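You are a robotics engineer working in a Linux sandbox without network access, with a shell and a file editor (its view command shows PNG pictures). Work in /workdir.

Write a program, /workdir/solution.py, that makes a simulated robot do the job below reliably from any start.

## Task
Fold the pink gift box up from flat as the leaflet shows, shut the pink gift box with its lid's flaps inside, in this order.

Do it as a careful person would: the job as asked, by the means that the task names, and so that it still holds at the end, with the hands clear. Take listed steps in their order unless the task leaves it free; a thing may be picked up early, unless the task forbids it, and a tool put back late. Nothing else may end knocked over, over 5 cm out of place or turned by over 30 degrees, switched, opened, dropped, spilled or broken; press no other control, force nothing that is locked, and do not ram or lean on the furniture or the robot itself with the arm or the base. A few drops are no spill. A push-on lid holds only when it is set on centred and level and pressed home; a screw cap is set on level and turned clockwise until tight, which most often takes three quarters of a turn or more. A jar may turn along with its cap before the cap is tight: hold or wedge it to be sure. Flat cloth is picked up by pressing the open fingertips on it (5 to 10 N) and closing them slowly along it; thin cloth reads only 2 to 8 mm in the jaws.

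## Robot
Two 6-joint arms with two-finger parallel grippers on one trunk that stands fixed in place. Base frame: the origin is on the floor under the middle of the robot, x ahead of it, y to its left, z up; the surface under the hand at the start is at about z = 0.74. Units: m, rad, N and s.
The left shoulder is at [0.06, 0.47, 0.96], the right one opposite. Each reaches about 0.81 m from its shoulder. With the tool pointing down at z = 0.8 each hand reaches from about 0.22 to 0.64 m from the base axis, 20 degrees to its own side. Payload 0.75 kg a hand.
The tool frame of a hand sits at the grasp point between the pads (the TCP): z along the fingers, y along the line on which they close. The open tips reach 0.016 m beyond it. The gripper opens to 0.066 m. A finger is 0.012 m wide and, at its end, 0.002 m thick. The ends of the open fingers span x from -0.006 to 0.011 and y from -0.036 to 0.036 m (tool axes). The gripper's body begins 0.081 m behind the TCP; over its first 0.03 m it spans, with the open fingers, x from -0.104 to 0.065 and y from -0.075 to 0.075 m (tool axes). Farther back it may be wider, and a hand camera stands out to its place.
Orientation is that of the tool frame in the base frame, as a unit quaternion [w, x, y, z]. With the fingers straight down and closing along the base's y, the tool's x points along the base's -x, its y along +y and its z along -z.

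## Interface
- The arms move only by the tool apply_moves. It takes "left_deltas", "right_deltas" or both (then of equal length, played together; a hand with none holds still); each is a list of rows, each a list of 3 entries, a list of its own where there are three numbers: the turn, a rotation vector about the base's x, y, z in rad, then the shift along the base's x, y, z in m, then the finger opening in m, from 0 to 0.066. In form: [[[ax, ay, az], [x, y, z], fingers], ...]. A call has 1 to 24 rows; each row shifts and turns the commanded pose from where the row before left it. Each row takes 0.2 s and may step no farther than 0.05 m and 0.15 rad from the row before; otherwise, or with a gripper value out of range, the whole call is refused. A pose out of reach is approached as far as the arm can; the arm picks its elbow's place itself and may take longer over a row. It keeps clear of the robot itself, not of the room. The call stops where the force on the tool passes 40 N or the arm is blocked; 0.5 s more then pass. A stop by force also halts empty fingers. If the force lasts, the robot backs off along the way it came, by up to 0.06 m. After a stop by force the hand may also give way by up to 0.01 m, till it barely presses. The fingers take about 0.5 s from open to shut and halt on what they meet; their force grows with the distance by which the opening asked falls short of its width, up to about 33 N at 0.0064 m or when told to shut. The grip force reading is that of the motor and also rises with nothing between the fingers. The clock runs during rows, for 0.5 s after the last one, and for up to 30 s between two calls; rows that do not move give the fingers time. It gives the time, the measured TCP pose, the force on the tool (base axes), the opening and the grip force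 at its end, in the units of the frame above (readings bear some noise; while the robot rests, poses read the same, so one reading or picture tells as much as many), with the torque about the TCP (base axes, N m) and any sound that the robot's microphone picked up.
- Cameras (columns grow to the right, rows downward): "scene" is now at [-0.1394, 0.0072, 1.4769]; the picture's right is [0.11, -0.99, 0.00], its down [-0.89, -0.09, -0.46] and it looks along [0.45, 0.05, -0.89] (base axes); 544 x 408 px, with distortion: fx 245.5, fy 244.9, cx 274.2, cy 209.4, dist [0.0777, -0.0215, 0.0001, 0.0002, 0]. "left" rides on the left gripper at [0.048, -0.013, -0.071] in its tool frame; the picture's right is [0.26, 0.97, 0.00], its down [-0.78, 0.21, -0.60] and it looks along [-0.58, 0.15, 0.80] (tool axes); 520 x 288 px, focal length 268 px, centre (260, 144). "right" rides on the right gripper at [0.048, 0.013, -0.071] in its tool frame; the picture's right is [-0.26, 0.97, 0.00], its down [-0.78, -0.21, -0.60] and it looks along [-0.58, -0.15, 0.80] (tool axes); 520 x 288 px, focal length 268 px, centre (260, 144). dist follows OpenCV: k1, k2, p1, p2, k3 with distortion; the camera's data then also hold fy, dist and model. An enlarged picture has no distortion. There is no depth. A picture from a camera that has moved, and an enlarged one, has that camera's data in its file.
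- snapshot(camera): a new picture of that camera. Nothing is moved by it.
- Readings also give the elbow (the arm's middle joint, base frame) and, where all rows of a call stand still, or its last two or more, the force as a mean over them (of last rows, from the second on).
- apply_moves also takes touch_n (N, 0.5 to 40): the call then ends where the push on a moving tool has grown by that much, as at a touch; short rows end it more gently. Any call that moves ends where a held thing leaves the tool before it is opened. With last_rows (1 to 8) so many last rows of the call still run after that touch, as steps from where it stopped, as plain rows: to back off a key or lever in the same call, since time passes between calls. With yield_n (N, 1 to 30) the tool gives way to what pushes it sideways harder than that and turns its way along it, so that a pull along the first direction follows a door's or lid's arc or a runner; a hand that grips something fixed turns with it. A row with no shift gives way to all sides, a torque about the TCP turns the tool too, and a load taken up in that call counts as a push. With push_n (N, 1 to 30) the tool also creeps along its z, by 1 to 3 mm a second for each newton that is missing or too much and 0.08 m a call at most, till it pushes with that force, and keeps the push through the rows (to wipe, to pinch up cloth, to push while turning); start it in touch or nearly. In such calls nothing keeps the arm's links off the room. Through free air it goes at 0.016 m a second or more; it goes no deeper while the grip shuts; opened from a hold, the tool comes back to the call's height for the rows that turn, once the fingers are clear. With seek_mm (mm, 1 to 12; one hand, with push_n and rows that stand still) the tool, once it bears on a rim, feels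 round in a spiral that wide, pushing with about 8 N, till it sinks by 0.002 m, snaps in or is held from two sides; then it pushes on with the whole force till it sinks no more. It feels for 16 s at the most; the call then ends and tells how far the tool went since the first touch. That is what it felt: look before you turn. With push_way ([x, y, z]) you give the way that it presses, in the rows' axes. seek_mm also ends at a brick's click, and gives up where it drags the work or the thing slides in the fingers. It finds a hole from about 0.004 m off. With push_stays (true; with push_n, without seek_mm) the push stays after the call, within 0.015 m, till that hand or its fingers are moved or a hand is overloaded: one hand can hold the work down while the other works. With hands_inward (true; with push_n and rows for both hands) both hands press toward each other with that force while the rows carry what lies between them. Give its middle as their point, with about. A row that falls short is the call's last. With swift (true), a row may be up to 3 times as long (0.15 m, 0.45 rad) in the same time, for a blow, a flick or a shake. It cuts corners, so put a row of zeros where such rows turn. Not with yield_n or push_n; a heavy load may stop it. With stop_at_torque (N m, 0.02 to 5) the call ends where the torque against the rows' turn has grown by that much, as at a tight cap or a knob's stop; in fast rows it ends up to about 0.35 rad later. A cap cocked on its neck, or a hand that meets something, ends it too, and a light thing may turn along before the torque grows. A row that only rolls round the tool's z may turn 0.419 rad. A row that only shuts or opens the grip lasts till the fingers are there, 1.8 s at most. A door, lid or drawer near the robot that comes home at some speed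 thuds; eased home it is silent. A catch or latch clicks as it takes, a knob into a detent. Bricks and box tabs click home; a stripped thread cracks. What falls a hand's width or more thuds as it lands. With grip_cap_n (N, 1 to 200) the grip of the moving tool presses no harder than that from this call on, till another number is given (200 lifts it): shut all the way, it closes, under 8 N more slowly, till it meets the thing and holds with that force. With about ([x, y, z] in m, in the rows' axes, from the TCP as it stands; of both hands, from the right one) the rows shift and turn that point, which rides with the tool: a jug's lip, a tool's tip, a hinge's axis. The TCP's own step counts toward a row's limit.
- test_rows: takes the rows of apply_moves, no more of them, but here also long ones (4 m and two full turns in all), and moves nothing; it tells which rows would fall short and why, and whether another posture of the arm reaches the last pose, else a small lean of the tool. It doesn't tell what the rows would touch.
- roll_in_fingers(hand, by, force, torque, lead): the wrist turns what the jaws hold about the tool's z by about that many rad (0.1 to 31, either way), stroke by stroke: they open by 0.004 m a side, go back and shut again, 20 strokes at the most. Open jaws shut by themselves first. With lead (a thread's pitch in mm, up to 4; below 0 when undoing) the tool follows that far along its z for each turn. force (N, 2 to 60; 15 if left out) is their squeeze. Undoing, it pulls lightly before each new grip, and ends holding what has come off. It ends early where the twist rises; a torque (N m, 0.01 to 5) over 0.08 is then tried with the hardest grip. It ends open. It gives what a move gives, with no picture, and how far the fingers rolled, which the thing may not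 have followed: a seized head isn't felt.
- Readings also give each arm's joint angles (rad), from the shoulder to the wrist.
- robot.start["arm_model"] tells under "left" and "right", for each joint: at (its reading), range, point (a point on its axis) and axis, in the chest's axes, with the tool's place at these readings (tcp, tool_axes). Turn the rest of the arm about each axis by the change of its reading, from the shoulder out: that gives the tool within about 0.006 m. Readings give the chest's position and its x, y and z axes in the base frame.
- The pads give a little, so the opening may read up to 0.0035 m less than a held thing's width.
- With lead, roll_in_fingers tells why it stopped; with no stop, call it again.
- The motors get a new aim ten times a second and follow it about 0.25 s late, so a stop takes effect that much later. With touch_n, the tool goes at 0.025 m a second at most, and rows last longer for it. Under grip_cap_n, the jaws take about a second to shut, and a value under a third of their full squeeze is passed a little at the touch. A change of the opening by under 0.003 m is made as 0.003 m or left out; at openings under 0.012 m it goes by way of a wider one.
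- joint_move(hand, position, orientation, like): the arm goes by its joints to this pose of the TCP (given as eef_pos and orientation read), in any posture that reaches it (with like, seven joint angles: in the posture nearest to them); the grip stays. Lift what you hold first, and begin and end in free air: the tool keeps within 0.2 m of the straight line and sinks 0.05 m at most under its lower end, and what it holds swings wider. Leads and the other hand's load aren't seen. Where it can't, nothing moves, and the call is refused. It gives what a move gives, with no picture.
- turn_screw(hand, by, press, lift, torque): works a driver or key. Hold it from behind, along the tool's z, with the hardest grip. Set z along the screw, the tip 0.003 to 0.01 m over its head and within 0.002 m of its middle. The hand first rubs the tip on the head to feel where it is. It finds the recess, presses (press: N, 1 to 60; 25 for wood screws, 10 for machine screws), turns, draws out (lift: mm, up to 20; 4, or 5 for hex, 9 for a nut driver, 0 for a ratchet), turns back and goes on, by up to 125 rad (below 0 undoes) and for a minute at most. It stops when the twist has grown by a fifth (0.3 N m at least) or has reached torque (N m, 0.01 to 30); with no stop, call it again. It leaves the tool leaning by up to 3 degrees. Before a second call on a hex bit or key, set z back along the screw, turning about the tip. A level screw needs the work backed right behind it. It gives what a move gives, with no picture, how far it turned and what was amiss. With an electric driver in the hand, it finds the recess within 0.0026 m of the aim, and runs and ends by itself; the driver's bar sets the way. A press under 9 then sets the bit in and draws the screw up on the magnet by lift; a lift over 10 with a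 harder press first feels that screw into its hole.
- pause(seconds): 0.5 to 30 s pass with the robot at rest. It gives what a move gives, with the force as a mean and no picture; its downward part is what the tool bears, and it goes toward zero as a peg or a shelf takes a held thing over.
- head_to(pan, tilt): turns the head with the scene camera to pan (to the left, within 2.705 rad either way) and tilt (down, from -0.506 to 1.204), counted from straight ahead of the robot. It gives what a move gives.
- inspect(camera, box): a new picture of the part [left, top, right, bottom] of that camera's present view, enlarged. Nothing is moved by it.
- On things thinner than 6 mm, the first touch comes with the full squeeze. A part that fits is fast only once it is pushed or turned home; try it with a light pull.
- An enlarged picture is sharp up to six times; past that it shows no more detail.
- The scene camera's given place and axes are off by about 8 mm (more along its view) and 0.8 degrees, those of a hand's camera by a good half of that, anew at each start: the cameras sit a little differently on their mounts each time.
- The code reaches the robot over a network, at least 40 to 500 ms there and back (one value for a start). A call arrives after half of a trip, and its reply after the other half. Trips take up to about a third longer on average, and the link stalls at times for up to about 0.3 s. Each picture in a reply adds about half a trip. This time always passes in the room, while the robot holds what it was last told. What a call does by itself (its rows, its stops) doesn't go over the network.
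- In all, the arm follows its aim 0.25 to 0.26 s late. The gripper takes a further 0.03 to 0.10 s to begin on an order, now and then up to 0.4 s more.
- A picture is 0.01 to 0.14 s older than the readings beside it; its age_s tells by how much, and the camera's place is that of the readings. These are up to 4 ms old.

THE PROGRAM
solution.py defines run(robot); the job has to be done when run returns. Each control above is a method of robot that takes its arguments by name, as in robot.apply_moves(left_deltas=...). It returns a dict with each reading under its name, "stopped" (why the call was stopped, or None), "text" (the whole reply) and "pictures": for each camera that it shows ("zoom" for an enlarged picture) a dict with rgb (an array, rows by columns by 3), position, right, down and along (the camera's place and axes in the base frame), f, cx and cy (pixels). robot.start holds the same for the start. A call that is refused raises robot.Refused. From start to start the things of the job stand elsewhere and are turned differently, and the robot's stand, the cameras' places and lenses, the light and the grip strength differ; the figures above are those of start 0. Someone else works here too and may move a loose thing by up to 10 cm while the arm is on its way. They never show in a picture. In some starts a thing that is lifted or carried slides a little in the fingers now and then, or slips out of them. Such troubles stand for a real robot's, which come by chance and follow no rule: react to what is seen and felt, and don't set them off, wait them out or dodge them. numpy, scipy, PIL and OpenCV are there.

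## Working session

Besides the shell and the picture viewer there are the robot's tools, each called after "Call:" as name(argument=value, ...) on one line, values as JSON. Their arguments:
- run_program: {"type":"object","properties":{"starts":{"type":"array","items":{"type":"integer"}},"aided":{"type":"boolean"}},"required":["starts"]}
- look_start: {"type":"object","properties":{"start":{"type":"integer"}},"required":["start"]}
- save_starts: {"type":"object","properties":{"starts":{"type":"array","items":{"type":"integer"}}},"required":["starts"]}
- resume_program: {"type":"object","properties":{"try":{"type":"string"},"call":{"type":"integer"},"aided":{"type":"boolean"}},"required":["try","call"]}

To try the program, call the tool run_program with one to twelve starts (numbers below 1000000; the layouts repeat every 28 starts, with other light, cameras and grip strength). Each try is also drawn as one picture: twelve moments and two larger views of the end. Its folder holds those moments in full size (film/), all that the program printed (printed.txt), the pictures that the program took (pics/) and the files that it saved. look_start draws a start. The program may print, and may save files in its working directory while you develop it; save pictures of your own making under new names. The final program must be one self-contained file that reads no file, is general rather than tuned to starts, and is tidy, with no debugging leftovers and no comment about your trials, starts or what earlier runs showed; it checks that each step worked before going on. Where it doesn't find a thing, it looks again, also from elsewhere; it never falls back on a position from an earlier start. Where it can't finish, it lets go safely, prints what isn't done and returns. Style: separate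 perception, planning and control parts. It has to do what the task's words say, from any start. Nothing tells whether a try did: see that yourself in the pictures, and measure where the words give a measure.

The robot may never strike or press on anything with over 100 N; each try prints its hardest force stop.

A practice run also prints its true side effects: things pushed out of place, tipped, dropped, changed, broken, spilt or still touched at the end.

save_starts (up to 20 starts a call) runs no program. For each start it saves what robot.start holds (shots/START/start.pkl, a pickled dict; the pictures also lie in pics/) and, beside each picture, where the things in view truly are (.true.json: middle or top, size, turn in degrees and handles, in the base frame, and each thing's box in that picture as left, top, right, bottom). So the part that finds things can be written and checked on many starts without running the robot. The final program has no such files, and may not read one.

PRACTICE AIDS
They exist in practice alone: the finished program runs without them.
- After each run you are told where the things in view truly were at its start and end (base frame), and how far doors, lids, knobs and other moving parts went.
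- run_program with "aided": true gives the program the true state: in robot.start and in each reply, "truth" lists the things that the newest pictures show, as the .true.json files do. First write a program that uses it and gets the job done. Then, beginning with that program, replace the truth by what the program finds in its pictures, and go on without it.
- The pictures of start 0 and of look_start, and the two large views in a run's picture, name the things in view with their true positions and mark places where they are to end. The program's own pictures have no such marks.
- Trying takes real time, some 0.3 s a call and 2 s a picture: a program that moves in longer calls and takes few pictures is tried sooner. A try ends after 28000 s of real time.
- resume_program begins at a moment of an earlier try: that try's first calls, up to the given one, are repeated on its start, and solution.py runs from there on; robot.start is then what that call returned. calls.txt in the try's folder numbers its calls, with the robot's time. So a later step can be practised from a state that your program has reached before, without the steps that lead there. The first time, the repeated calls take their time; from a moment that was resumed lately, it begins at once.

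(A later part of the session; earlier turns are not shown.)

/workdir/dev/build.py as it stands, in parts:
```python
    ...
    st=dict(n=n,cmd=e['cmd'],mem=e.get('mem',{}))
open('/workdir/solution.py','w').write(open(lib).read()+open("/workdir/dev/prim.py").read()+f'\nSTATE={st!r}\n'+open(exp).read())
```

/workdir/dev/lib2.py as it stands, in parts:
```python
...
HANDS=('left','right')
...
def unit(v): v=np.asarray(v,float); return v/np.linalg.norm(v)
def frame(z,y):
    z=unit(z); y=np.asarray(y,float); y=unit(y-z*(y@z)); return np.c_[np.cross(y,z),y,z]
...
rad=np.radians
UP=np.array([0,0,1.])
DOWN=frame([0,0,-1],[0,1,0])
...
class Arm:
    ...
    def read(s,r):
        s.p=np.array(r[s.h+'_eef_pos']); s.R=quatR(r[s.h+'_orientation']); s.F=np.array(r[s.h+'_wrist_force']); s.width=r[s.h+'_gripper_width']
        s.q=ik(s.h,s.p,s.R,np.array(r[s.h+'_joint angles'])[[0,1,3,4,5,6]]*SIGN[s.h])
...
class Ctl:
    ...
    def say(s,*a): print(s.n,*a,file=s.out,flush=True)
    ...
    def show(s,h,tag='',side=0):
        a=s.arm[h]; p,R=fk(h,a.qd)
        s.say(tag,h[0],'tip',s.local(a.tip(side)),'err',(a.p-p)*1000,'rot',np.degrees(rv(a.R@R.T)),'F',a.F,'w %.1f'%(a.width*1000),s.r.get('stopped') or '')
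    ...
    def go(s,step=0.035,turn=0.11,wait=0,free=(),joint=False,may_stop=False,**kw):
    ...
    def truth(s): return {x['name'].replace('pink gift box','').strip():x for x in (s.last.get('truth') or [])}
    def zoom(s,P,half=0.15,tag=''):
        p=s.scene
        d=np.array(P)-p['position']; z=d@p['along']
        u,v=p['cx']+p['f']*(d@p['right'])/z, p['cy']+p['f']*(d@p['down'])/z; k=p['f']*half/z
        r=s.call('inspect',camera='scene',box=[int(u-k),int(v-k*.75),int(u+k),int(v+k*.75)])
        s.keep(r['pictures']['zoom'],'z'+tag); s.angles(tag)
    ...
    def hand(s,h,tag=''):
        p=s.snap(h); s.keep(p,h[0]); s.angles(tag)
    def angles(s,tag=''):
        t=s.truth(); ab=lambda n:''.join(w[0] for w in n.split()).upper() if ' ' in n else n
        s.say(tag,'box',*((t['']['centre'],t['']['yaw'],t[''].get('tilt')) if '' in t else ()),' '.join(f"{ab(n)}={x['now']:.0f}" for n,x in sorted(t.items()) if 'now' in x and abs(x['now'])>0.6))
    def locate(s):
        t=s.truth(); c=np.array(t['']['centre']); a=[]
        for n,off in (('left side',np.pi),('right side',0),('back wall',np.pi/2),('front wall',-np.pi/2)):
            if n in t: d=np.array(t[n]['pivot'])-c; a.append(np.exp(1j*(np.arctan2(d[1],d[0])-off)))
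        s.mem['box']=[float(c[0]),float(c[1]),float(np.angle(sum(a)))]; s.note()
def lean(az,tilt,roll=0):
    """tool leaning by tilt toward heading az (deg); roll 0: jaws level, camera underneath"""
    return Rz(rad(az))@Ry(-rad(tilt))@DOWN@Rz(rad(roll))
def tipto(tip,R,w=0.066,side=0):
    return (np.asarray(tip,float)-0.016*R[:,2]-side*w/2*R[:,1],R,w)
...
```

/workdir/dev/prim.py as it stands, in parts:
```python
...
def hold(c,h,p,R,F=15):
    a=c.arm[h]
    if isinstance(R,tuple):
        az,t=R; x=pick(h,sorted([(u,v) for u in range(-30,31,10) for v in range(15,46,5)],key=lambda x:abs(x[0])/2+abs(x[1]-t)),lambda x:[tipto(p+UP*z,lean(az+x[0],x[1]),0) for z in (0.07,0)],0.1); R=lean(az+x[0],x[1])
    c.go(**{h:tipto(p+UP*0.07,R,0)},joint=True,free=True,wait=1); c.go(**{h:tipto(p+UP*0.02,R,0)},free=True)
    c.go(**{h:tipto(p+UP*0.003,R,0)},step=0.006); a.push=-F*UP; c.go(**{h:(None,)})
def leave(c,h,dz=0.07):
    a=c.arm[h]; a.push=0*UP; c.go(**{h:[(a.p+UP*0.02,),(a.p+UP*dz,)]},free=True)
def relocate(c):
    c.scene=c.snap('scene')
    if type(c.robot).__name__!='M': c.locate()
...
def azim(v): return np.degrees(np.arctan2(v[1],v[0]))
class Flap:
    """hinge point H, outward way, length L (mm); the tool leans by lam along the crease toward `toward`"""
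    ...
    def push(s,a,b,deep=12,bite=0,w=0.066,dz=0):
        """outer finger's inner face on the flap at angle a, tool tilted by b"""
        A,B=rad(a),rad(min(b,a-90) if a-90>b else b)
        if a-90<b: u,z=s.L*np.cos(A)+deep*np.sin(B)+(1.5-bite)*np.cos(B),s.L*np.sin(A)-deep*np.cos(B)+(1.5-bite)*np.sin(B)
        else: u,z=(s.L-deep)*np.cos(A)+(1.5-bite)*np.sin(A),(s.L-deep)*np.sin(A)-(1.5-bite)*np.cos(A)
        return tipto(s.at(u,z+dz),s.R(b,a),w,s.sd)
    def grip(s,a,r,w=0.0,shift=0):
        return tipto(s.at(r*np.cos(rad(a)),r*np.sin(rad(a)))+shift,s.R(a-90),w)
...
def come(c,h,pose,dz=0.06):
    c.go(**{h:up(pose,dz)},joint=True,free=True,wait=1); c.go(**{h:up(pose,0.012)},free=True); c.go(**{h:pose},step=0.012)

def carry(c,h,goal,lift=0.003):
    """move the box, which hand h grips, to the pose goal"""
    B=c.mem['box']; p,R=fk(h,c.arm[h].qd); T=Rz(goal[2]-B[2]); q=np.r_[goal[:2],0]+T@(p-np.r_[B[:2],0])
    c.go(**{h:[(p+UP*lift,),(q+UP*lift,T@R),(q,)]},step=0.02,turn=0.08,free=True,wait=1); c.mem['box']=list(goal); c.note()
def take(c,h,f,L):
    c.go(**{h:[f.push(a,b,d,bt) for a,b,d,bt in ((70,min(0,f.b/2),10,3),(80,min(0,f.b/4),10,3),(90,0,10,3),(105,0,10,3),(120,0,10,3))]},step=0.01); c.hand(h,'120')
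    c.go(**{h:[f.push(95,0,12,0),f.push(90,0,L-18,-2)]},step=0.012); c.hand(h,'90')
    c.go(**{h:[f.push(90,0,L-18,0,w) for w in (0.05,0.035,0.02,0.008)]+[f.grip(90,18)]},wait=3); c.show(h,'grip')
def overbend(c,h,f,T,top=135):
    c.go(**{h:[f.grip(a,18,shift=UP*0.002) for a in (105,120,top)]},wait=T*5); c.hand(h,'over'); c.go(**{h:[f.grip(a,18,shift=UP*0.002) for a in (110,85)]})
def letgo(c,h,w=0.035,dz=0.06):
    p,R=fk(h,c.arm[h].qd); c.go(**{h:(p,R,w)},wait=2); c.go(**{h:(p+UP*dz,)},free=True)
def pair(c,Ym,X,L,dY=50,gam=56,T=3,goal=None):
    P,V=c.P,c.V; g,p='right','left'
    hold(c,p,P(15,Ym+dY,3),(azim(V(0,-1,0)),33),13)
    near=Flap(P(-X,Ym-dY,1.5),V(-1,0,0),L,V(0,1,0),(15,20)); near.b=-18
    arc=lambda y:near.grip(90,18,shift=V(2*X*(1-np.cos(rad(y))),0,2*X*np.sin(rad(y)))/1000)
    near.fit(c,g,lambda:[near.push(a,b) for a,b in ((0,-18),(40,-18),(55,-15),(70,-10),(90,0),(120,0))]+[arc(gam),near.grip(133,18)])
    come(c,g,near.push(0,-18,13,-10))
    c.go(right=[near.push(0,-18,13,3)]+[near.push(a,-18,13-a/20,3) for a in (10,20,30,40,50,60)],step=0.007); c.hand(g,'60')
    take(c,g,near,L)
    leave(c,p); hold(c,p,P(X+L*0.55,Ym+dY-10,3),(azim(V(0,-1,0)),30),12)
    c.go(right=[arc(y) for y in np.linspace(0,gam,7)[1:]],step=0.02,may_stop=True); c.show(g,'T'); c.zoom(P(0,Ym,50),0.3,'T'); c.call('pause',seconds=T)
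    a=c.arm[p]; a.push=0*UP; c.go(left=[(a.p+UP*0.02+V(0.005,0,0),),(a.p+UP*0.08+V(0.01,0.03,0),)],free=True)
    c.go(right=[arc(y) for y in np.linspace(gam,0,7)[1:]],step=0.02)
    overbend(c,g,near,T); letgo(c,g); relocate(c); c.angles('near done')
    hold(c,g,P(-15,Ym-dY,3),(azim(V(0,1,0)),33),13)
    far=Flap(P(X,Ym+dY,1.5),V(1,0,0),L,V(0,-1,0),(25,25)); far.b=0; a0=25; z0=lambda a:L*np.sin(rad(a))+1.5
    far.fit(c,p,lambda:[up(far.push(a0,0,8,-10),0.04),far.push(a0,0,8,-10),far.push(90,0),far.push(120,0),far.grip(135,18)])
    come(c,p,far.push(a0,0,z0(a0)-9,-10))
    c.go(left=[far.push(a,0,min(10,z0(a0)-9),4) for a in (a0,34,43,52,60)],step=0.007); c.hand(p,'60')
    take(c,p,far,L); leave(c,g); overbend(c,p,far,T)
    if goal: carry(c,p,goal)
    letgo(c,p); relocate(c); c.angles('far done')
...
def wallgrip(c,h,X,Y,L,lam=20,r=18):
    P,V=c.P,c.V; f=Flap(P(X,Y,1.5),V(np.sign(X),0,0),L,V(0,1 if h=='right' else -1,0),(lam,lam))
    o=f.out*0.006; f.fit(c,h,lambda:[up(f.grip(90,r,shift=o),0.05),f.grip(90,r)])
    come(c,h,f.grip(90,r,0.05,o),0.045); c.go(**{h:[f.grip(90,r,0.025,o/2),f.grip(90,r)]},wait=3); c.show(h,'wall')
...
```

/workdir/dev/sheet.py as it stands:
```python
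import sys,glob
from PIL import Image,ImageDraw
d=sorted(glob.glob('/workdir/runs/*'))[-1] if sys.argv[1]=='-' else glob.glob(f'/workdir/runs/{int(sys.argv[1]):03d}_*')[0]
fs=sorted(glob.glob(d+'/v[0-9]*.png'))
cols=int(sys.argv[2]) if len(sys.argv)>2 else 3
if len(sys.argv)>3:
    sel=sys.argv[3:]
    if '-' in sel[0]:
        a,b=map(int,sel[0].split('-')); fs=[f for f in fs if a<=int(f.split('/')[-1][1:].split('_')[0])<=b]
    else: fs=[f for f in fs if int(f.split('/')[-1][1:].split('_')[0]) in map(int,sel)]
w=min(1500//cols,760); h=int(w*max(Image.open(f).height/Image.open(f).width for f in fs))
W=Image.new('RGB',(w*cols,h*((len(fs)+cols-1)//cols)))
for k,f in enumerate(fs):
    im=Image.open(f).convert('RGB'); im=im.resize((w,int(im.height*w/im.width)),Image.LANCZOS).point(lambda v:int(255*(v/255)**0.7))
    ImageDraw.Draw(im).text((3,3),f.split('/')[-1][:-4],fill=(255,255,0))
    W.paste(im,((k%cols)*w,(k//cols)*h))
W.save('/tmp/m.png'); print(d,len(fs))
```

```bash
cd /workdir; dev/o; python3 dev/sheet.py - 4
```

```text
209 10 box [0.391, -0.037, 0.742] 4.0 0 FW=90 IW=104 LBE=80 LFE=90 LS=88 RBE=85 RLW=10 RS=88 WT=75
209 r tip [-7.6 -78.1 37.4] err [-6.9 -5.2 -11.5] rot [-1.4 1.1 0.3] F [-1.9 -1.5 2.6] w 0.0 
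211 off box [0.391, -0.037, 0.742] 4.0 0 FW=90 IW=104 LBE=80 LFE=90 LS=88 RBE=85 RLW=10 RS=88 WT=75
217 22 box [0.391, -0.037, 0.744] 4.0 2 BW=-1 FW=90 IW=104 LBE=80 LFE=90 LS=88 RBE=85 RLW=10 RS=88 WT=75
217 r tip [-2. -74.2 44.6] err [-1.8 -1.3 -4.4] rot [-0.2 0.2 0.1] F [6.5 5.3 23.8] w 0.0 
219 off box [0.39, -0.041, 0.742] 4.0 0 FW=90 IW=104 LBE=80 LFE=90 LS=88 RBE=85 RLW=10 RS=88 WT=75
225 22 box [0.39, -0.042, 0.758] 4.0 13 BW=-1 FW=90 IW=103 LBE=80 LFE=90 LS=88 RBE=85 RLW=10 RS=88 WT=75
225 r tip [46.5 -85.9 43.] err [-2.4 -12.8 -5.9] rot [-1. 0.5 0.2] F [2.6 0.7 23.2] w 0.0 
227 off box [0.387, -0.044, 0.742] 3.0 0 FW=90 IW=103 LBE=80 LFE=90 LS=88 RBE=85 RLW=10 RS=88 WT=76
229 box [0.387, -0.044, 0.742] 3.0 0 FW=90 IW=103 LBE=80 LFE=90 LS=88 RBE=85 RLW=10 RS=88 WT=76
/workdir/runs/033_start0 7
```

```bash
cd /workdir; cat > dev/e17.py <<'E'
def main(c):
    P,V=c.P,c.V; h='right'; a=c.arm[h]; c.locate()
    R=lean(90+np.degrees(c.mem['box'][2]),50); p=P(0,-76.6+20,46)
    c.go(right=tipto(p+UP*0.05,R,0),joint=True,free=True,wait=1); c.go(right=tipto(p+UP*0.015,R,0),free=True)
    for z in (0,-6,-12,-18):
        c.go(right=tipto(p+UP*z/1000,R,0),step=0.004,wait=2,may_stop=True); c.hand(h,str(z)); c.show(h)
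    leave(c,h,0.04); c.hand(h,'off')
    c.go(right=tipto(P(-50,-200,150),DOWN),joint=True); c.zoom(P(0,-50,20),0.1)
E
dev/b e17 33 229
```

```text
ok 10 lines t=17 {'left': [0, 9], 'right': [0.4, 0.737]} near singular: []
```

Call:
resume_program(try="runs/033_start0", call=229, aided=true)

```text
start 0: the program ran to its end; ended at 354 s after 15 calls; force stops 0; side effects: none; picture: runs/034_start0/film.png
truly, at the start (base frame, m): pink gift box middle [0.471, 0.002, 0.741], turned -1.0 degrees; pink gift box left front ear middle [0.356, -0.096, 0.741], turned to -0.0 degrees (shut 90.0, open 0.0); pink gift box inner wall middle [0.468, -0.146, 0.741], turned to 0.0 degrees (shut 90.0, open 0.0); pink gift box wall top middle [0.468, -0.122, 0.741], turned to -0.0 degrees (shut 90.0, open 0.0); pink gift box left back ear middle [0.36, 0.102, 0.741], turned to 0.0 degrees (shut 90.0, open 0.0); pink gift box front wall middle [0.469, -0.097, 0.741], turned to -0.0 degrees (shut 90.0, open 0.0); pink gift box left lid wing middle [0.372, 0.198, 0.741], turned to 0.0 degrees (shut 90.0, open 0.0); pink gift box left side middle [0.358, 0.004, 0.741], turned to 0.0 degrees (shut 90.0, open 0.0); pink gift box back wall middle [0.473, 0.1, 0.741], turned to -0.0 degrees (shut 90.0, open 0.0); pink gift box lid middle [0.475, 0.193, 0.741], turned to 0.0 degrees (shut 90.0, open 0.0); pink gift box right front ear middle [0.582, -0.101, 0.741], turned to -0.0 degrees (shut 90.0, open 0.0); pink gift box lid flap middle [0.477, 0.281, 0.741], turned to 0.0 degrees (shut 90.0, open 0.0); pink gift box right side middle [0.584, -0.001, 0.741], turned to 0.0 degrees (shut 90.0, open 0.0); pink gift box right back ear middle [0.586, 0.097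, 0.741], turned to 0.0 degrees (shut 90.0, open 0.0); pink gift box right lid wing middle [0.579, 0.193, 0.741], turned to 0.0 degrees (shut 90.0, open 0.0); leaflet middle [0.743, -0.09, 0.873], turned -89.0 degrees
truly, at the end (base frame, m): pink gift box middle [0.388, -0.044, 0.742], turned 3.0 degrees; pink gift box lid middle [0.378, 0.147, 0.742], turned to 0.0 degrees (shut 90.0, open 0.0); pink gift box left lid wing middle [0.274, 0.145, 0.742], turned to 0.2 degrees (shut 90.0, open 0.0); pink gift box wall top middle [0.392, -0.117, 0.785], turned to 88.2 degrees (shut 90.0, open 0.0); pink gift box left front ear middle [0.328, -0.12, 0.763], turned to 89.5 degrees (shut 90.0, open 0.0); pink gift box left back ear middle [0.316, 0.03, 0.763], turned to 79.6 degrees (shut 90.0, open 0.0); pink gift box lid flap middle [0.373, 0.236, 0.742], turned to 0.4 degrees (shut 90.0, open 0.0); pink gift box front wall middle [0.392, -0.12, 0.763], turned to 89.3 degrees (shut 90.0, open 0.0); pink gift box inner wall middle [0.392, -0.113, 0.764], turned to 90.9 degrees (shut 90.0, open 0.0); pink gift box back wall middle [0.383, 0.055, 0.742], turned to -0.0 degrees (shut 90.0, open 0.0); pink gift box right back ear middle [0.452, 0.035, 0.763], turned to 84.9 degrees (shut 90.0, open 0.0); pink gift box right lid wing middle [0.481, 0.156, 0.744], turned to 10.2 degrees (shut 90.0, open 0.0); pink gift box left side middle [0.297, -0.049, 0.763], turned to 89.1 degrees (shut 90.0, open 0.0); pink gift box right side middle [0.48, -0.039, 0.763], turned to 89.1 degrees (shut 90.0, open 0.0); leaflet middle [0.743, -0.09, 0.873], turned -89.0 degrees
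truly, parts that move: pink gift box left front ear turns from 90 (shut) to 0 (open) degrees: -0 at the start, -0 to 90.9 on the way, 89.5 at the end; pink gift box inner wall turns from 90 (shut) to 0 (open) degrees: 0 at the start, 0 to 104.1 on the way, 90.9 at the end; pink gift box wall top turns from 90 (shut) to 0 (open) degrees: -0 at the start, -0 to 88.2 on the way, 88.2 at the end; pink gift box left back ear turns from 90 (shut) to 0 (open) degrees: 0 at the start, 0 to 79.7 on the way, 79.6 at the end; pink gift box front wall turns from 90 (shut) to 0 (open) degrees: -0 at the start, -0 to 90.7 on the way, 89.3 at the end; pink gift box left lid wing turns from 90 (shut) to 0 (open) degrees: 0 at the start, 0 to 0.2 on the way, 0.2 at the end; pink gift box left side turns from 90 (shut) to 0 (open) degrees: 0 at the start, 0 to 89.1 on the way, 89.1 at the end; pink gift box back wall turns from 90 (shut) to 0 (open) degrees: -0 at the start, -1.3 to -0 on the way, -0 at the end
```

```bash
cd /workdir; dev/o; python3 dev/sheet.py - 4
```

```text
234 0 box [0.387, -0.044, 0.742] 3.0 0 FW=90 IW=103 LBE=80 LFE=90 LS=88 RBE=85 RLW=10 RS=88 WT=76
234 r tip [1. -55.6 47.7] err [0.9 1. 1.7] rot [0. 0. -0.3] F [-4.9 -3.4 5.] w 0.0 
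236 -6 box [0.388, -0.044, 0.742] 3.0 0 FW=89 IW=98 LBE=80 LFE=90 LS=89 RBE=85 RLW=10 RS=89 WT=80
236 r tip [2.3 -52.9 45.3] err [2. 3.7 5.2] rot [0.3 -0.2 -0.3] F [-6.5 -5.2 7.4] w 0.0 
237 !! heard: click, click
238 -12 box [0.388, -0.044, 0.741] 3.0 0 FW=91 IW=98 LBE=80 LFE=91 LS=89 RBE=85 RLW=10 RS=89 WT=81
238 r tip [3. -51. 44.4] err [2.5 5.5 10.2] rot [0.9 -0.2 -0.6] F [-6.5 -5.1 14.] w 0.0 
240 -18 box [0.388, -0.043, 0.741] 3.0 0 FW=91 IW=92 LBE=80 LFE=91 LS=89 RBE=85 RLW=10 RS=89 WT=87
240 r tip [4.7 -48.9 43.1] err [4.1 7.6 14.7] rot [1.6 -0.1 -0.7] F [-9.7 -7.4 20.4] w 0.0 
242 off box [0.388, -0.044, 0.742] 3.0 0 FW=89 IW=91 LBE=80 LFE=90 LS=89 RBE=85 RLW=10 RS=89 WT=88
244 box [0.388, -0.044, 0.742] 3.0 0 FW=89 IW=91 LBE=80 LFE=90 LS=89 RBE=85 RLW=10 RS=89 WT=88
/workdir/runs/034_start0 6
```

```bash
cd /workdir; python3 - <<'E'
s=open('dev/prim.py').read()
s=s.replace("def pair(c,Ym,X,L,dY=50,gam=56,T=3,goal=None):","def pair(c,Ym,X,L,dY=50,gam=56,T=3,goal=None,top=135,tl=33):")
s=s.replace("overbend(c,g,near,T)","overbend(c,g,near,T,top)").replace("overbend(c,p,far,T)","overbend(c,p,far,T,top)").replace("(azim(V(0,1,0)),33),13)\n    far","(azim(V(0,1,0)),tl),13)\n    far")
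s=s.replace("for a in (105,120,top)]","for a in np.linspace(90,top,4)[1:]]").replace("for a in (110,85)]})","for a in ((top+85)/2,85)]})")
s=s.replace("near.grip(133,18)","near.grip(top,18)").replace("far.grip(135,18)","far.grip(top,18)")
s=s.replace("P(X+L*0.55,Ym+dY-10,3)","P(X+L*0.55,Ym+dY*0.8,3)")
s+='''
def lidflap(c,top=120,X0=-55):
    P,V=c.P,c.V; h='left'; L=35
    hold(c,'right',P(15,190,3),(azim(V(0,1,0)),25),13)
    f=Flap(P(X0,262.7,1.5),V(0,1,0),L,V(1,0,0),(0,0)); f.b=-18
    come(c,h,f.push(0,-18,13,-10))
    c.go(left=[f.push(0,-18,13,3)]+[f.push(a,-18,13-a/20,3) for a in (10,20,30,40,50,60)],step=0.007); c.hand(h,'60')
    take(c,h,f,L); leave(c,'right'); overbend(c,h,f,2,top)
'''
open('dev/prim.py','w').write(s)
E
cat > dev/e18.py <<'E'
def main(c):
    P,V=c.P,c.V; c.locate()
    wallgrip(c,'right',-91.5,-10,43); carry(c,'right',(0.407,-0.195,0)); letgo(c,'right'); relocate(c); c.say(c.mem['box'])
    pair(c,205,87,35,dY=30,T=2,top=110,tl=22,goal=(0.347,-0.15,0)); c.say(c.mem['box'])
    lidflap(c); letgo(c,'left'); c.zoom(P(0,100,20),0.25)
E
dev/b e18 34 244; grep lean /tmp/mock/out.txt
```

```text
ok 26 lines t=97 {'left': [0.568, 0.38], 'right': [0.529, 0.393]} near singular: []
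245 right lean (20, 20) 0.27
257 right lean (15, 20) 0.16
287 left lean (25, 25) 0.13
```

Call:
resume_program(try="runs/034_start0", call=244, aided=true)

```text
start 0: the program ran to its end; ended at 464 s after 73 calls; force stops 1, the hardest at 40 N; side effects: gift box lid is still touched; gift box flap is still touched; picture: runs/035_start0/film.png
truly, at the start (base frame, m): pink gift box middle [0.471, 0.002, 0.741], turned -1.0 degrees; pink gift box left front ear middle [0.356, -0.096, 0.741], turned to -0.0 degrees (shut 90.0, open 0.0); pink gift box inner wall middle [0.468, -0.146, 0.741], turned to 0.0 degrees (shut 90.0, open 0.0); pink gift box wall top middle [0.468, -0.122, 0.741], turned to -0.0 degrees (shut 90.0, open 0.0); pink gift box left back ear middle [0.36, 0.102, 0.741], turned to 0.0 degrees (shut 90.0, open 0.0); pink gift box front wall middle [0.469, -0.097, 0.741], turned to -0.0 degrees (shut 90.0, open 0.0); pink gift box left lid wing middle [0.372, 0.198, 0.741], turned to 0.0 degrees (shut 90.0, open 0.0); pink gift box left side middle [0.358, 0.004, 0.741], turned to 0.0 degrees (shut 90.0, open 0.0); pink gift box back wall middle [0.473, 0.1, 0.741], turned to -0.0 degrees (shut 90.0, open 0.0); pink gift box lid middle [0.475, 0.193, 0.741], turned to 0.0 degrees (shut 90.0, open 0.0); pink gift box right front ear middle [0.582, -0.101, 0.741], turned to -0.0 degrees (shut 90.0, open 0.0); pink gift box lid flap middle [0.477, 0.281, 0.741], turned to 0.0 degrees (shut 90.0, open 0.0); pink gift box right side middle [0.584, -0.001, 0.741], turned to 0.0 degrees (shut 90.0, open 0.0); pink gift box right back ear middle [0.586, 0.097, 0.741], turned to 0.0 degrees (shut 90.0, open 0.0); pink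 gift box right lid wing middle [0.579, 0.193, 0.741], turned to 0.0 degrees (shut 90.0, open 0.0); leaflet middle [0.743, -0.09, 0.873], turned -89.0 degrees
truly, at the end (base frame, m): pink gift box middle [0.366, -0.166, 0.742], turned 3.0 degrees; pink gift box lid middle [0.357, 0.025, 0.742], turned to 0.0 degrees (shut 90.0, open 0.0); pink gift box lid flap middle [0.353, 0.104, 0.757], turned to 64.8 degrees (shut 90.0, open 0.0); pink gift box left lid wing middle [0.261, 0.024, 0.756], turned to 59.8 degrees (shut 90.0, open 0.0); pink gift box right lid wing middle [0.451, 0.033, 0.756], turned to 60.5 degrees (shut 90.0, open 0.0); pink gift box back wall middle [0.361, -0.067, 0.742], turned to -0.0 degrees (shut 90.0, open 0.0); pink gift box right back ear middle [0.43, -0.087, 0.763], turned to 84.8 degrees (shut 90.0, open 0.0); pink gift box left back ear middle [0.294, -0.091, 0.763], turned to 79.5 degrees (shut 90.0, open 0.0); pink gift box right side middle [0.457, -0.161, 0.763], turned to 89.0 degrees (shut 90.0, open 0.0); pink gift box left side middle [0.274, -0.17, 0.763], turned to 89.5 degrees (shut 90.0, open 0.0); pink gift box inner wall middle [0.369, -0.235, 0.764], turned to 90.9 degrees (shut 90.0, open 0.0); pink gift box wall top middle [0.369, -0.239, 0.785], turned to 88.1 degrees (shut 90.0, open 0.0); pink gift box front wall middle [0.369, -0.242, 0.763], turned to 89.3 degrees (shut 90.0, open 0.0); leaflet middle [0.743, -0.09, 0.873], turned -89.0 degrees
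truly, parts that move: pink gift box left front ear turns from 90 (shut) to 0 (open) degrees: -0 at the start, -0 to 89.5 on the way, 89.5 at the end; pink gift box inner wall turns from 90 (shut) to 0 (open) degrees: 0 at the start, 0 to 103.3 on the way, 90.9 at the end; pink gift box wall top turns from 90 (shut) to 0 (open) degrees: -0 at the start, -0 to 88.2 on the way, 88.1 at the end; pink gift box left back ear turns from 90 (shut) to 0 (open) degrees: 0 at the start, 0 to 79.6 on the way, 79.5 at the end; pink gift box front wall turns from 90 (shut) to 0 (open) degrees: -0 at the start, -0 to 90.7 on the way, 89.3 at the end; pink gift box left lid wing turns from 90 (shut) to 0 (open) degrees: 0 at the start, 0 to 109.7 on the way, 59.8 at the end; pink gift box left side turns from 90 (shut) to 0 (open) degrees: 0 at the start, 0 to 89.7 on the way, 89.5 at the end; pink gift box back wall turns from 90 (shut) to 0 (open) degrees: -0 at the start, -0.7 to -0 on the way, -0 at the end
```

```bash
cd /workdir; dev/o | sed -E 's/ (FW|IW|WT|LS|RS|LFE|LBE|RBE)=[0-9]+//g'; python3 dev/sheet.py - 4
```

```text
245 right lean (20, 20) 0.27
249 wall r tip [-89.5 -8.9 18.8] err [1.8 1.1 -0.7] rot [0.4 -0.4 -0.] F [-5.3 -7.4 3.7] w 2.0 
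253 [0.404, -0.19, 0.050706317030160514]
257 right lean (15, 20) 0.13
262 60 box [0.405, -0.191, 0.742] 3.0 0 LLW=26 RLW=10
264 120 box [0.418, -0.185, 0.742] 4.0 0 LLW=33 RLW=10
266 90 box [0.418, -0.184, 0.742] 4.0 0 LLW=31 RLW=10
267 grip r tip [-82. 176.3 24.6] err [4.5 1.8 5.2] rot [-0.8 -2. 0.6] F [8.5 12.1 -0.7] w 7.4 
273 T r tip [-19.7 178.5 155.3] err [-9.6 4. -8.1] rot [-3.7 -0. -0.6] F [-16. -15.1 4.2] w 2.0 
274 T box [0.449, -0.183, 0.808] 4.0 47 LLW=46 lid=-1 LF=-2 RLW=46
279 over box [0.411, -0.192, 0.742] 3.0 0 LLW=110 RLW=24
283 near done box [0.411, -0.19, 0.742] 3.0 0 LLW=60 RLW=24
287 left lean (25, 20) 0.18
292 60 box [0.413, -0.187, 0.742] 4.0 0 LLW=60 RFE=90 RLW=47
294 120 box [0.414, -0.186, 0.742] 5.0 0 LLW=60 RFE=90 RLW=80
296 90 box [0.414, -0.186, 0.742] 5.0 0 LLW=60 RFE=90 RLW=61
297 grip l tip [90.5 234.6 23.] err [3.5 -0. 3.5] rot [-0.7 0.2 0.7] F [-14.8 13.1 8.] w 2.0 
300 over box [0.391, -0.192, 0.745] 0.0 2 BW=-1 LLW=60 lid=-2 LF=1 RLW=110
305 far done box [0.352, -0.152, 0.742] 3.0 0 LLW=60 LF=1 RLW=61
305 [0.352, -0.152, 0.0536952245342181]
314 60 box [0.352, -0.152, 0.742] 3.0 0 LLW=60 LF=67 RLW=61
315 !! stopped in row 6 (left hand): the force on the tool passed its limit at 40 N (the readings are from after the stop) (hand on the other arm); the comma
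315 ValueError: stopped
317 box [0.366, -0.166, 0.742] 3.0 0 LLW=60 LF=65 RLW=60
/workdir/runs/035_start0 11
```

```bash
cd /workdir; cat >> dev/prim.py <<'E'
def lidframe(c,bw,psi):
    H=c.P(0,76.6+43*np.cos(rad(bw)),1.5+43*np.sin(rad(bw))); es=c.V(0,np.cos(rad(psi)),np.sin(rad(psi))); ed=c.V(0,-np.sin(rad(psi)),np.cos(rad(psi)))
    return lambda X,s,d:H+(c.V(X,0,0)+es*s+ed*d)/1000
def raise_lid(c,X0=-55,T=8):
    P,V=c.P,c.V
    hold(c,'right',P(15,-15,3),(azim(V(0,1,0)),35),13)
    def pose(bw,lam,f,w=0.0):
        fl=Flap(lidframe(c,bw,bw+lam)(X0,143.1,0),V(0,1,0),35,V(1,0,0),(0,0)); return fl.grip(bw+lam+f,18,w)
    c.go(left=[pose(*x) for x in ((0,10,75),(8,20,62),(25,23,45),(45,24,28),(62,24,20),(82,24,14))],step=0.025,wait=T*5); c.hand('right','bw'); c.show('left')
    c.go(left=[pose(*x) for x in ((65,42,14),(45,60,14),(32,75,14))],step=0.015,wait=5); c.hand('right','lam'); c.show('left')
    c.go(left=pose(45,42,25)); c.go(left=pose(45,42,25,0.066),wait=2); a=c.arm['left']; c.go(left=(a.p-a.R[:,2]*0.05,),free=True); c.hand('right','off'); leave(c,'right')
def frontgrip(c,h):
    f=Flap(c.P(0,-73.2,1.5),c.V(0,-1,0),43,c.V(1,0,0),(0,0)); come(c,h,f.grip(90,18,0.045),0.045); c.go(**{h:f.grip(90,18)},wait=3)
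def corner(c,sx,bw,psi,al,w=0.066,back=0,d=17):
    L=lidframe(c,bw,psi); W=L(sx*(88.5+d*np.cos(rad(al))),112,d); j=unit(L(-sx,1,0)-L(0,0,0))
    D=c.V(-sx*0.62,0.2,-0.76); z=unit(D-j*(D@j)); R=frame(z,j*-sx*c.mem.get('flip',1))
    return W+j*w/2-z*(0.016+back),R,w
def shut(c,bw0,psi0):
    S={'left':-1,'right':1}; both=lambda *a,**k:{h:corner(c,S[h],*a,**k) for h in HANDS}; many=lambda L:{h:[corner(c,S[h],*x) for x in L] for h in HANDS}
    c.go(**both(bw0,psi0,60,back=0.06),joint=True,free=True,wait=1); c.go(**both(bw0,psi0,60,back=0.015),free=True)
    c.go(**both(bw0,psi0,100),step=0.006)
    for h in HANDS: c.arm[h].push=c.V(-S[h]*4,0,0)
    c.go(**both(bw0,psi0,100),wait=1); c.zoom(c.P(0,0,70),0.2,'in'); [c.show(h) for h in HANDS]
    for L in (((65,105),(80,120)),((88,132),(90,142)),((90,150),(90,158))):
        c.go(**many([x+(100,) for x in L]),step=0.012); c.zoom(c.P(0,0,70),0.2,str(L[-1]))
    c.go(**many([(90,158,100,w) for w in (0.058,0.05,0.043,0.038)]),wait=2); c.zoom(c.P(0,0,70),0.2,'flap'); [c.show(h) for h in HANDS]
    c.go(**many([(90,psi,100,0.038) for psi in (163,168,172)]),step=0.006,may_stop=True); c.zoom(c.P(0,0,70),0.2,'down')
    for h in HANDS: c.arm[h].push=0*UP
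    c.go(**many([(90,172,70,0.05,0.01),(90,172,70,0.05,0.07)]),free=True); c.zoom(c.P(0,0,70),0.2,'off')
E
cat > dev/e18.py <<'E'
def main(c):
    P,V=c.P,c.V; h='left'
    f=Flap(P(-55,262.7,1.5),V(0,1,0),35,V(1,0,0),(0,0))
    c.go(left=[f.push(72,-18,10,0),f.push(72,-18,17,0)]+[f.push(72,-18,17,0,w) for w in (0.05,0.035,0.02,0.008)]+[f.grip(72,18)],wait=3); leave(c,'right')
    c.go(left=f.grip(90,18)); carry(c,h,(0.36,0.08,0)); f=Flap(P(-55,262.7,1.5),V(0,1,0),35,V(1,0,0),(0,0)); overbend(c,h,f,2,125)
    raise_lid(c); c.go(left=(P(0,200,220),DOWN),joint=True); relocate(c); frontgrip(c,'right'); carry(c,'right',(0.43,0,-np.pi/2)); letgo(c,'right',0.04); relocate(c); c.say(c.mem['box']); c.angles()
    t=c.truth(); bw=t['back wall']['now']; shut(c,bw,bw+t['lid']['now'] if bw>5 else 87)
E
dev/b e18 35 314
```

```text
ok 19 lines t=87 {'left': [0.672, 0.095], 'right': [0.576, 0.017]} near singular: [('l', 348), ('l', 349), ('r', 348), ('r', 349), ('r', 363), ('r', 365)]
```

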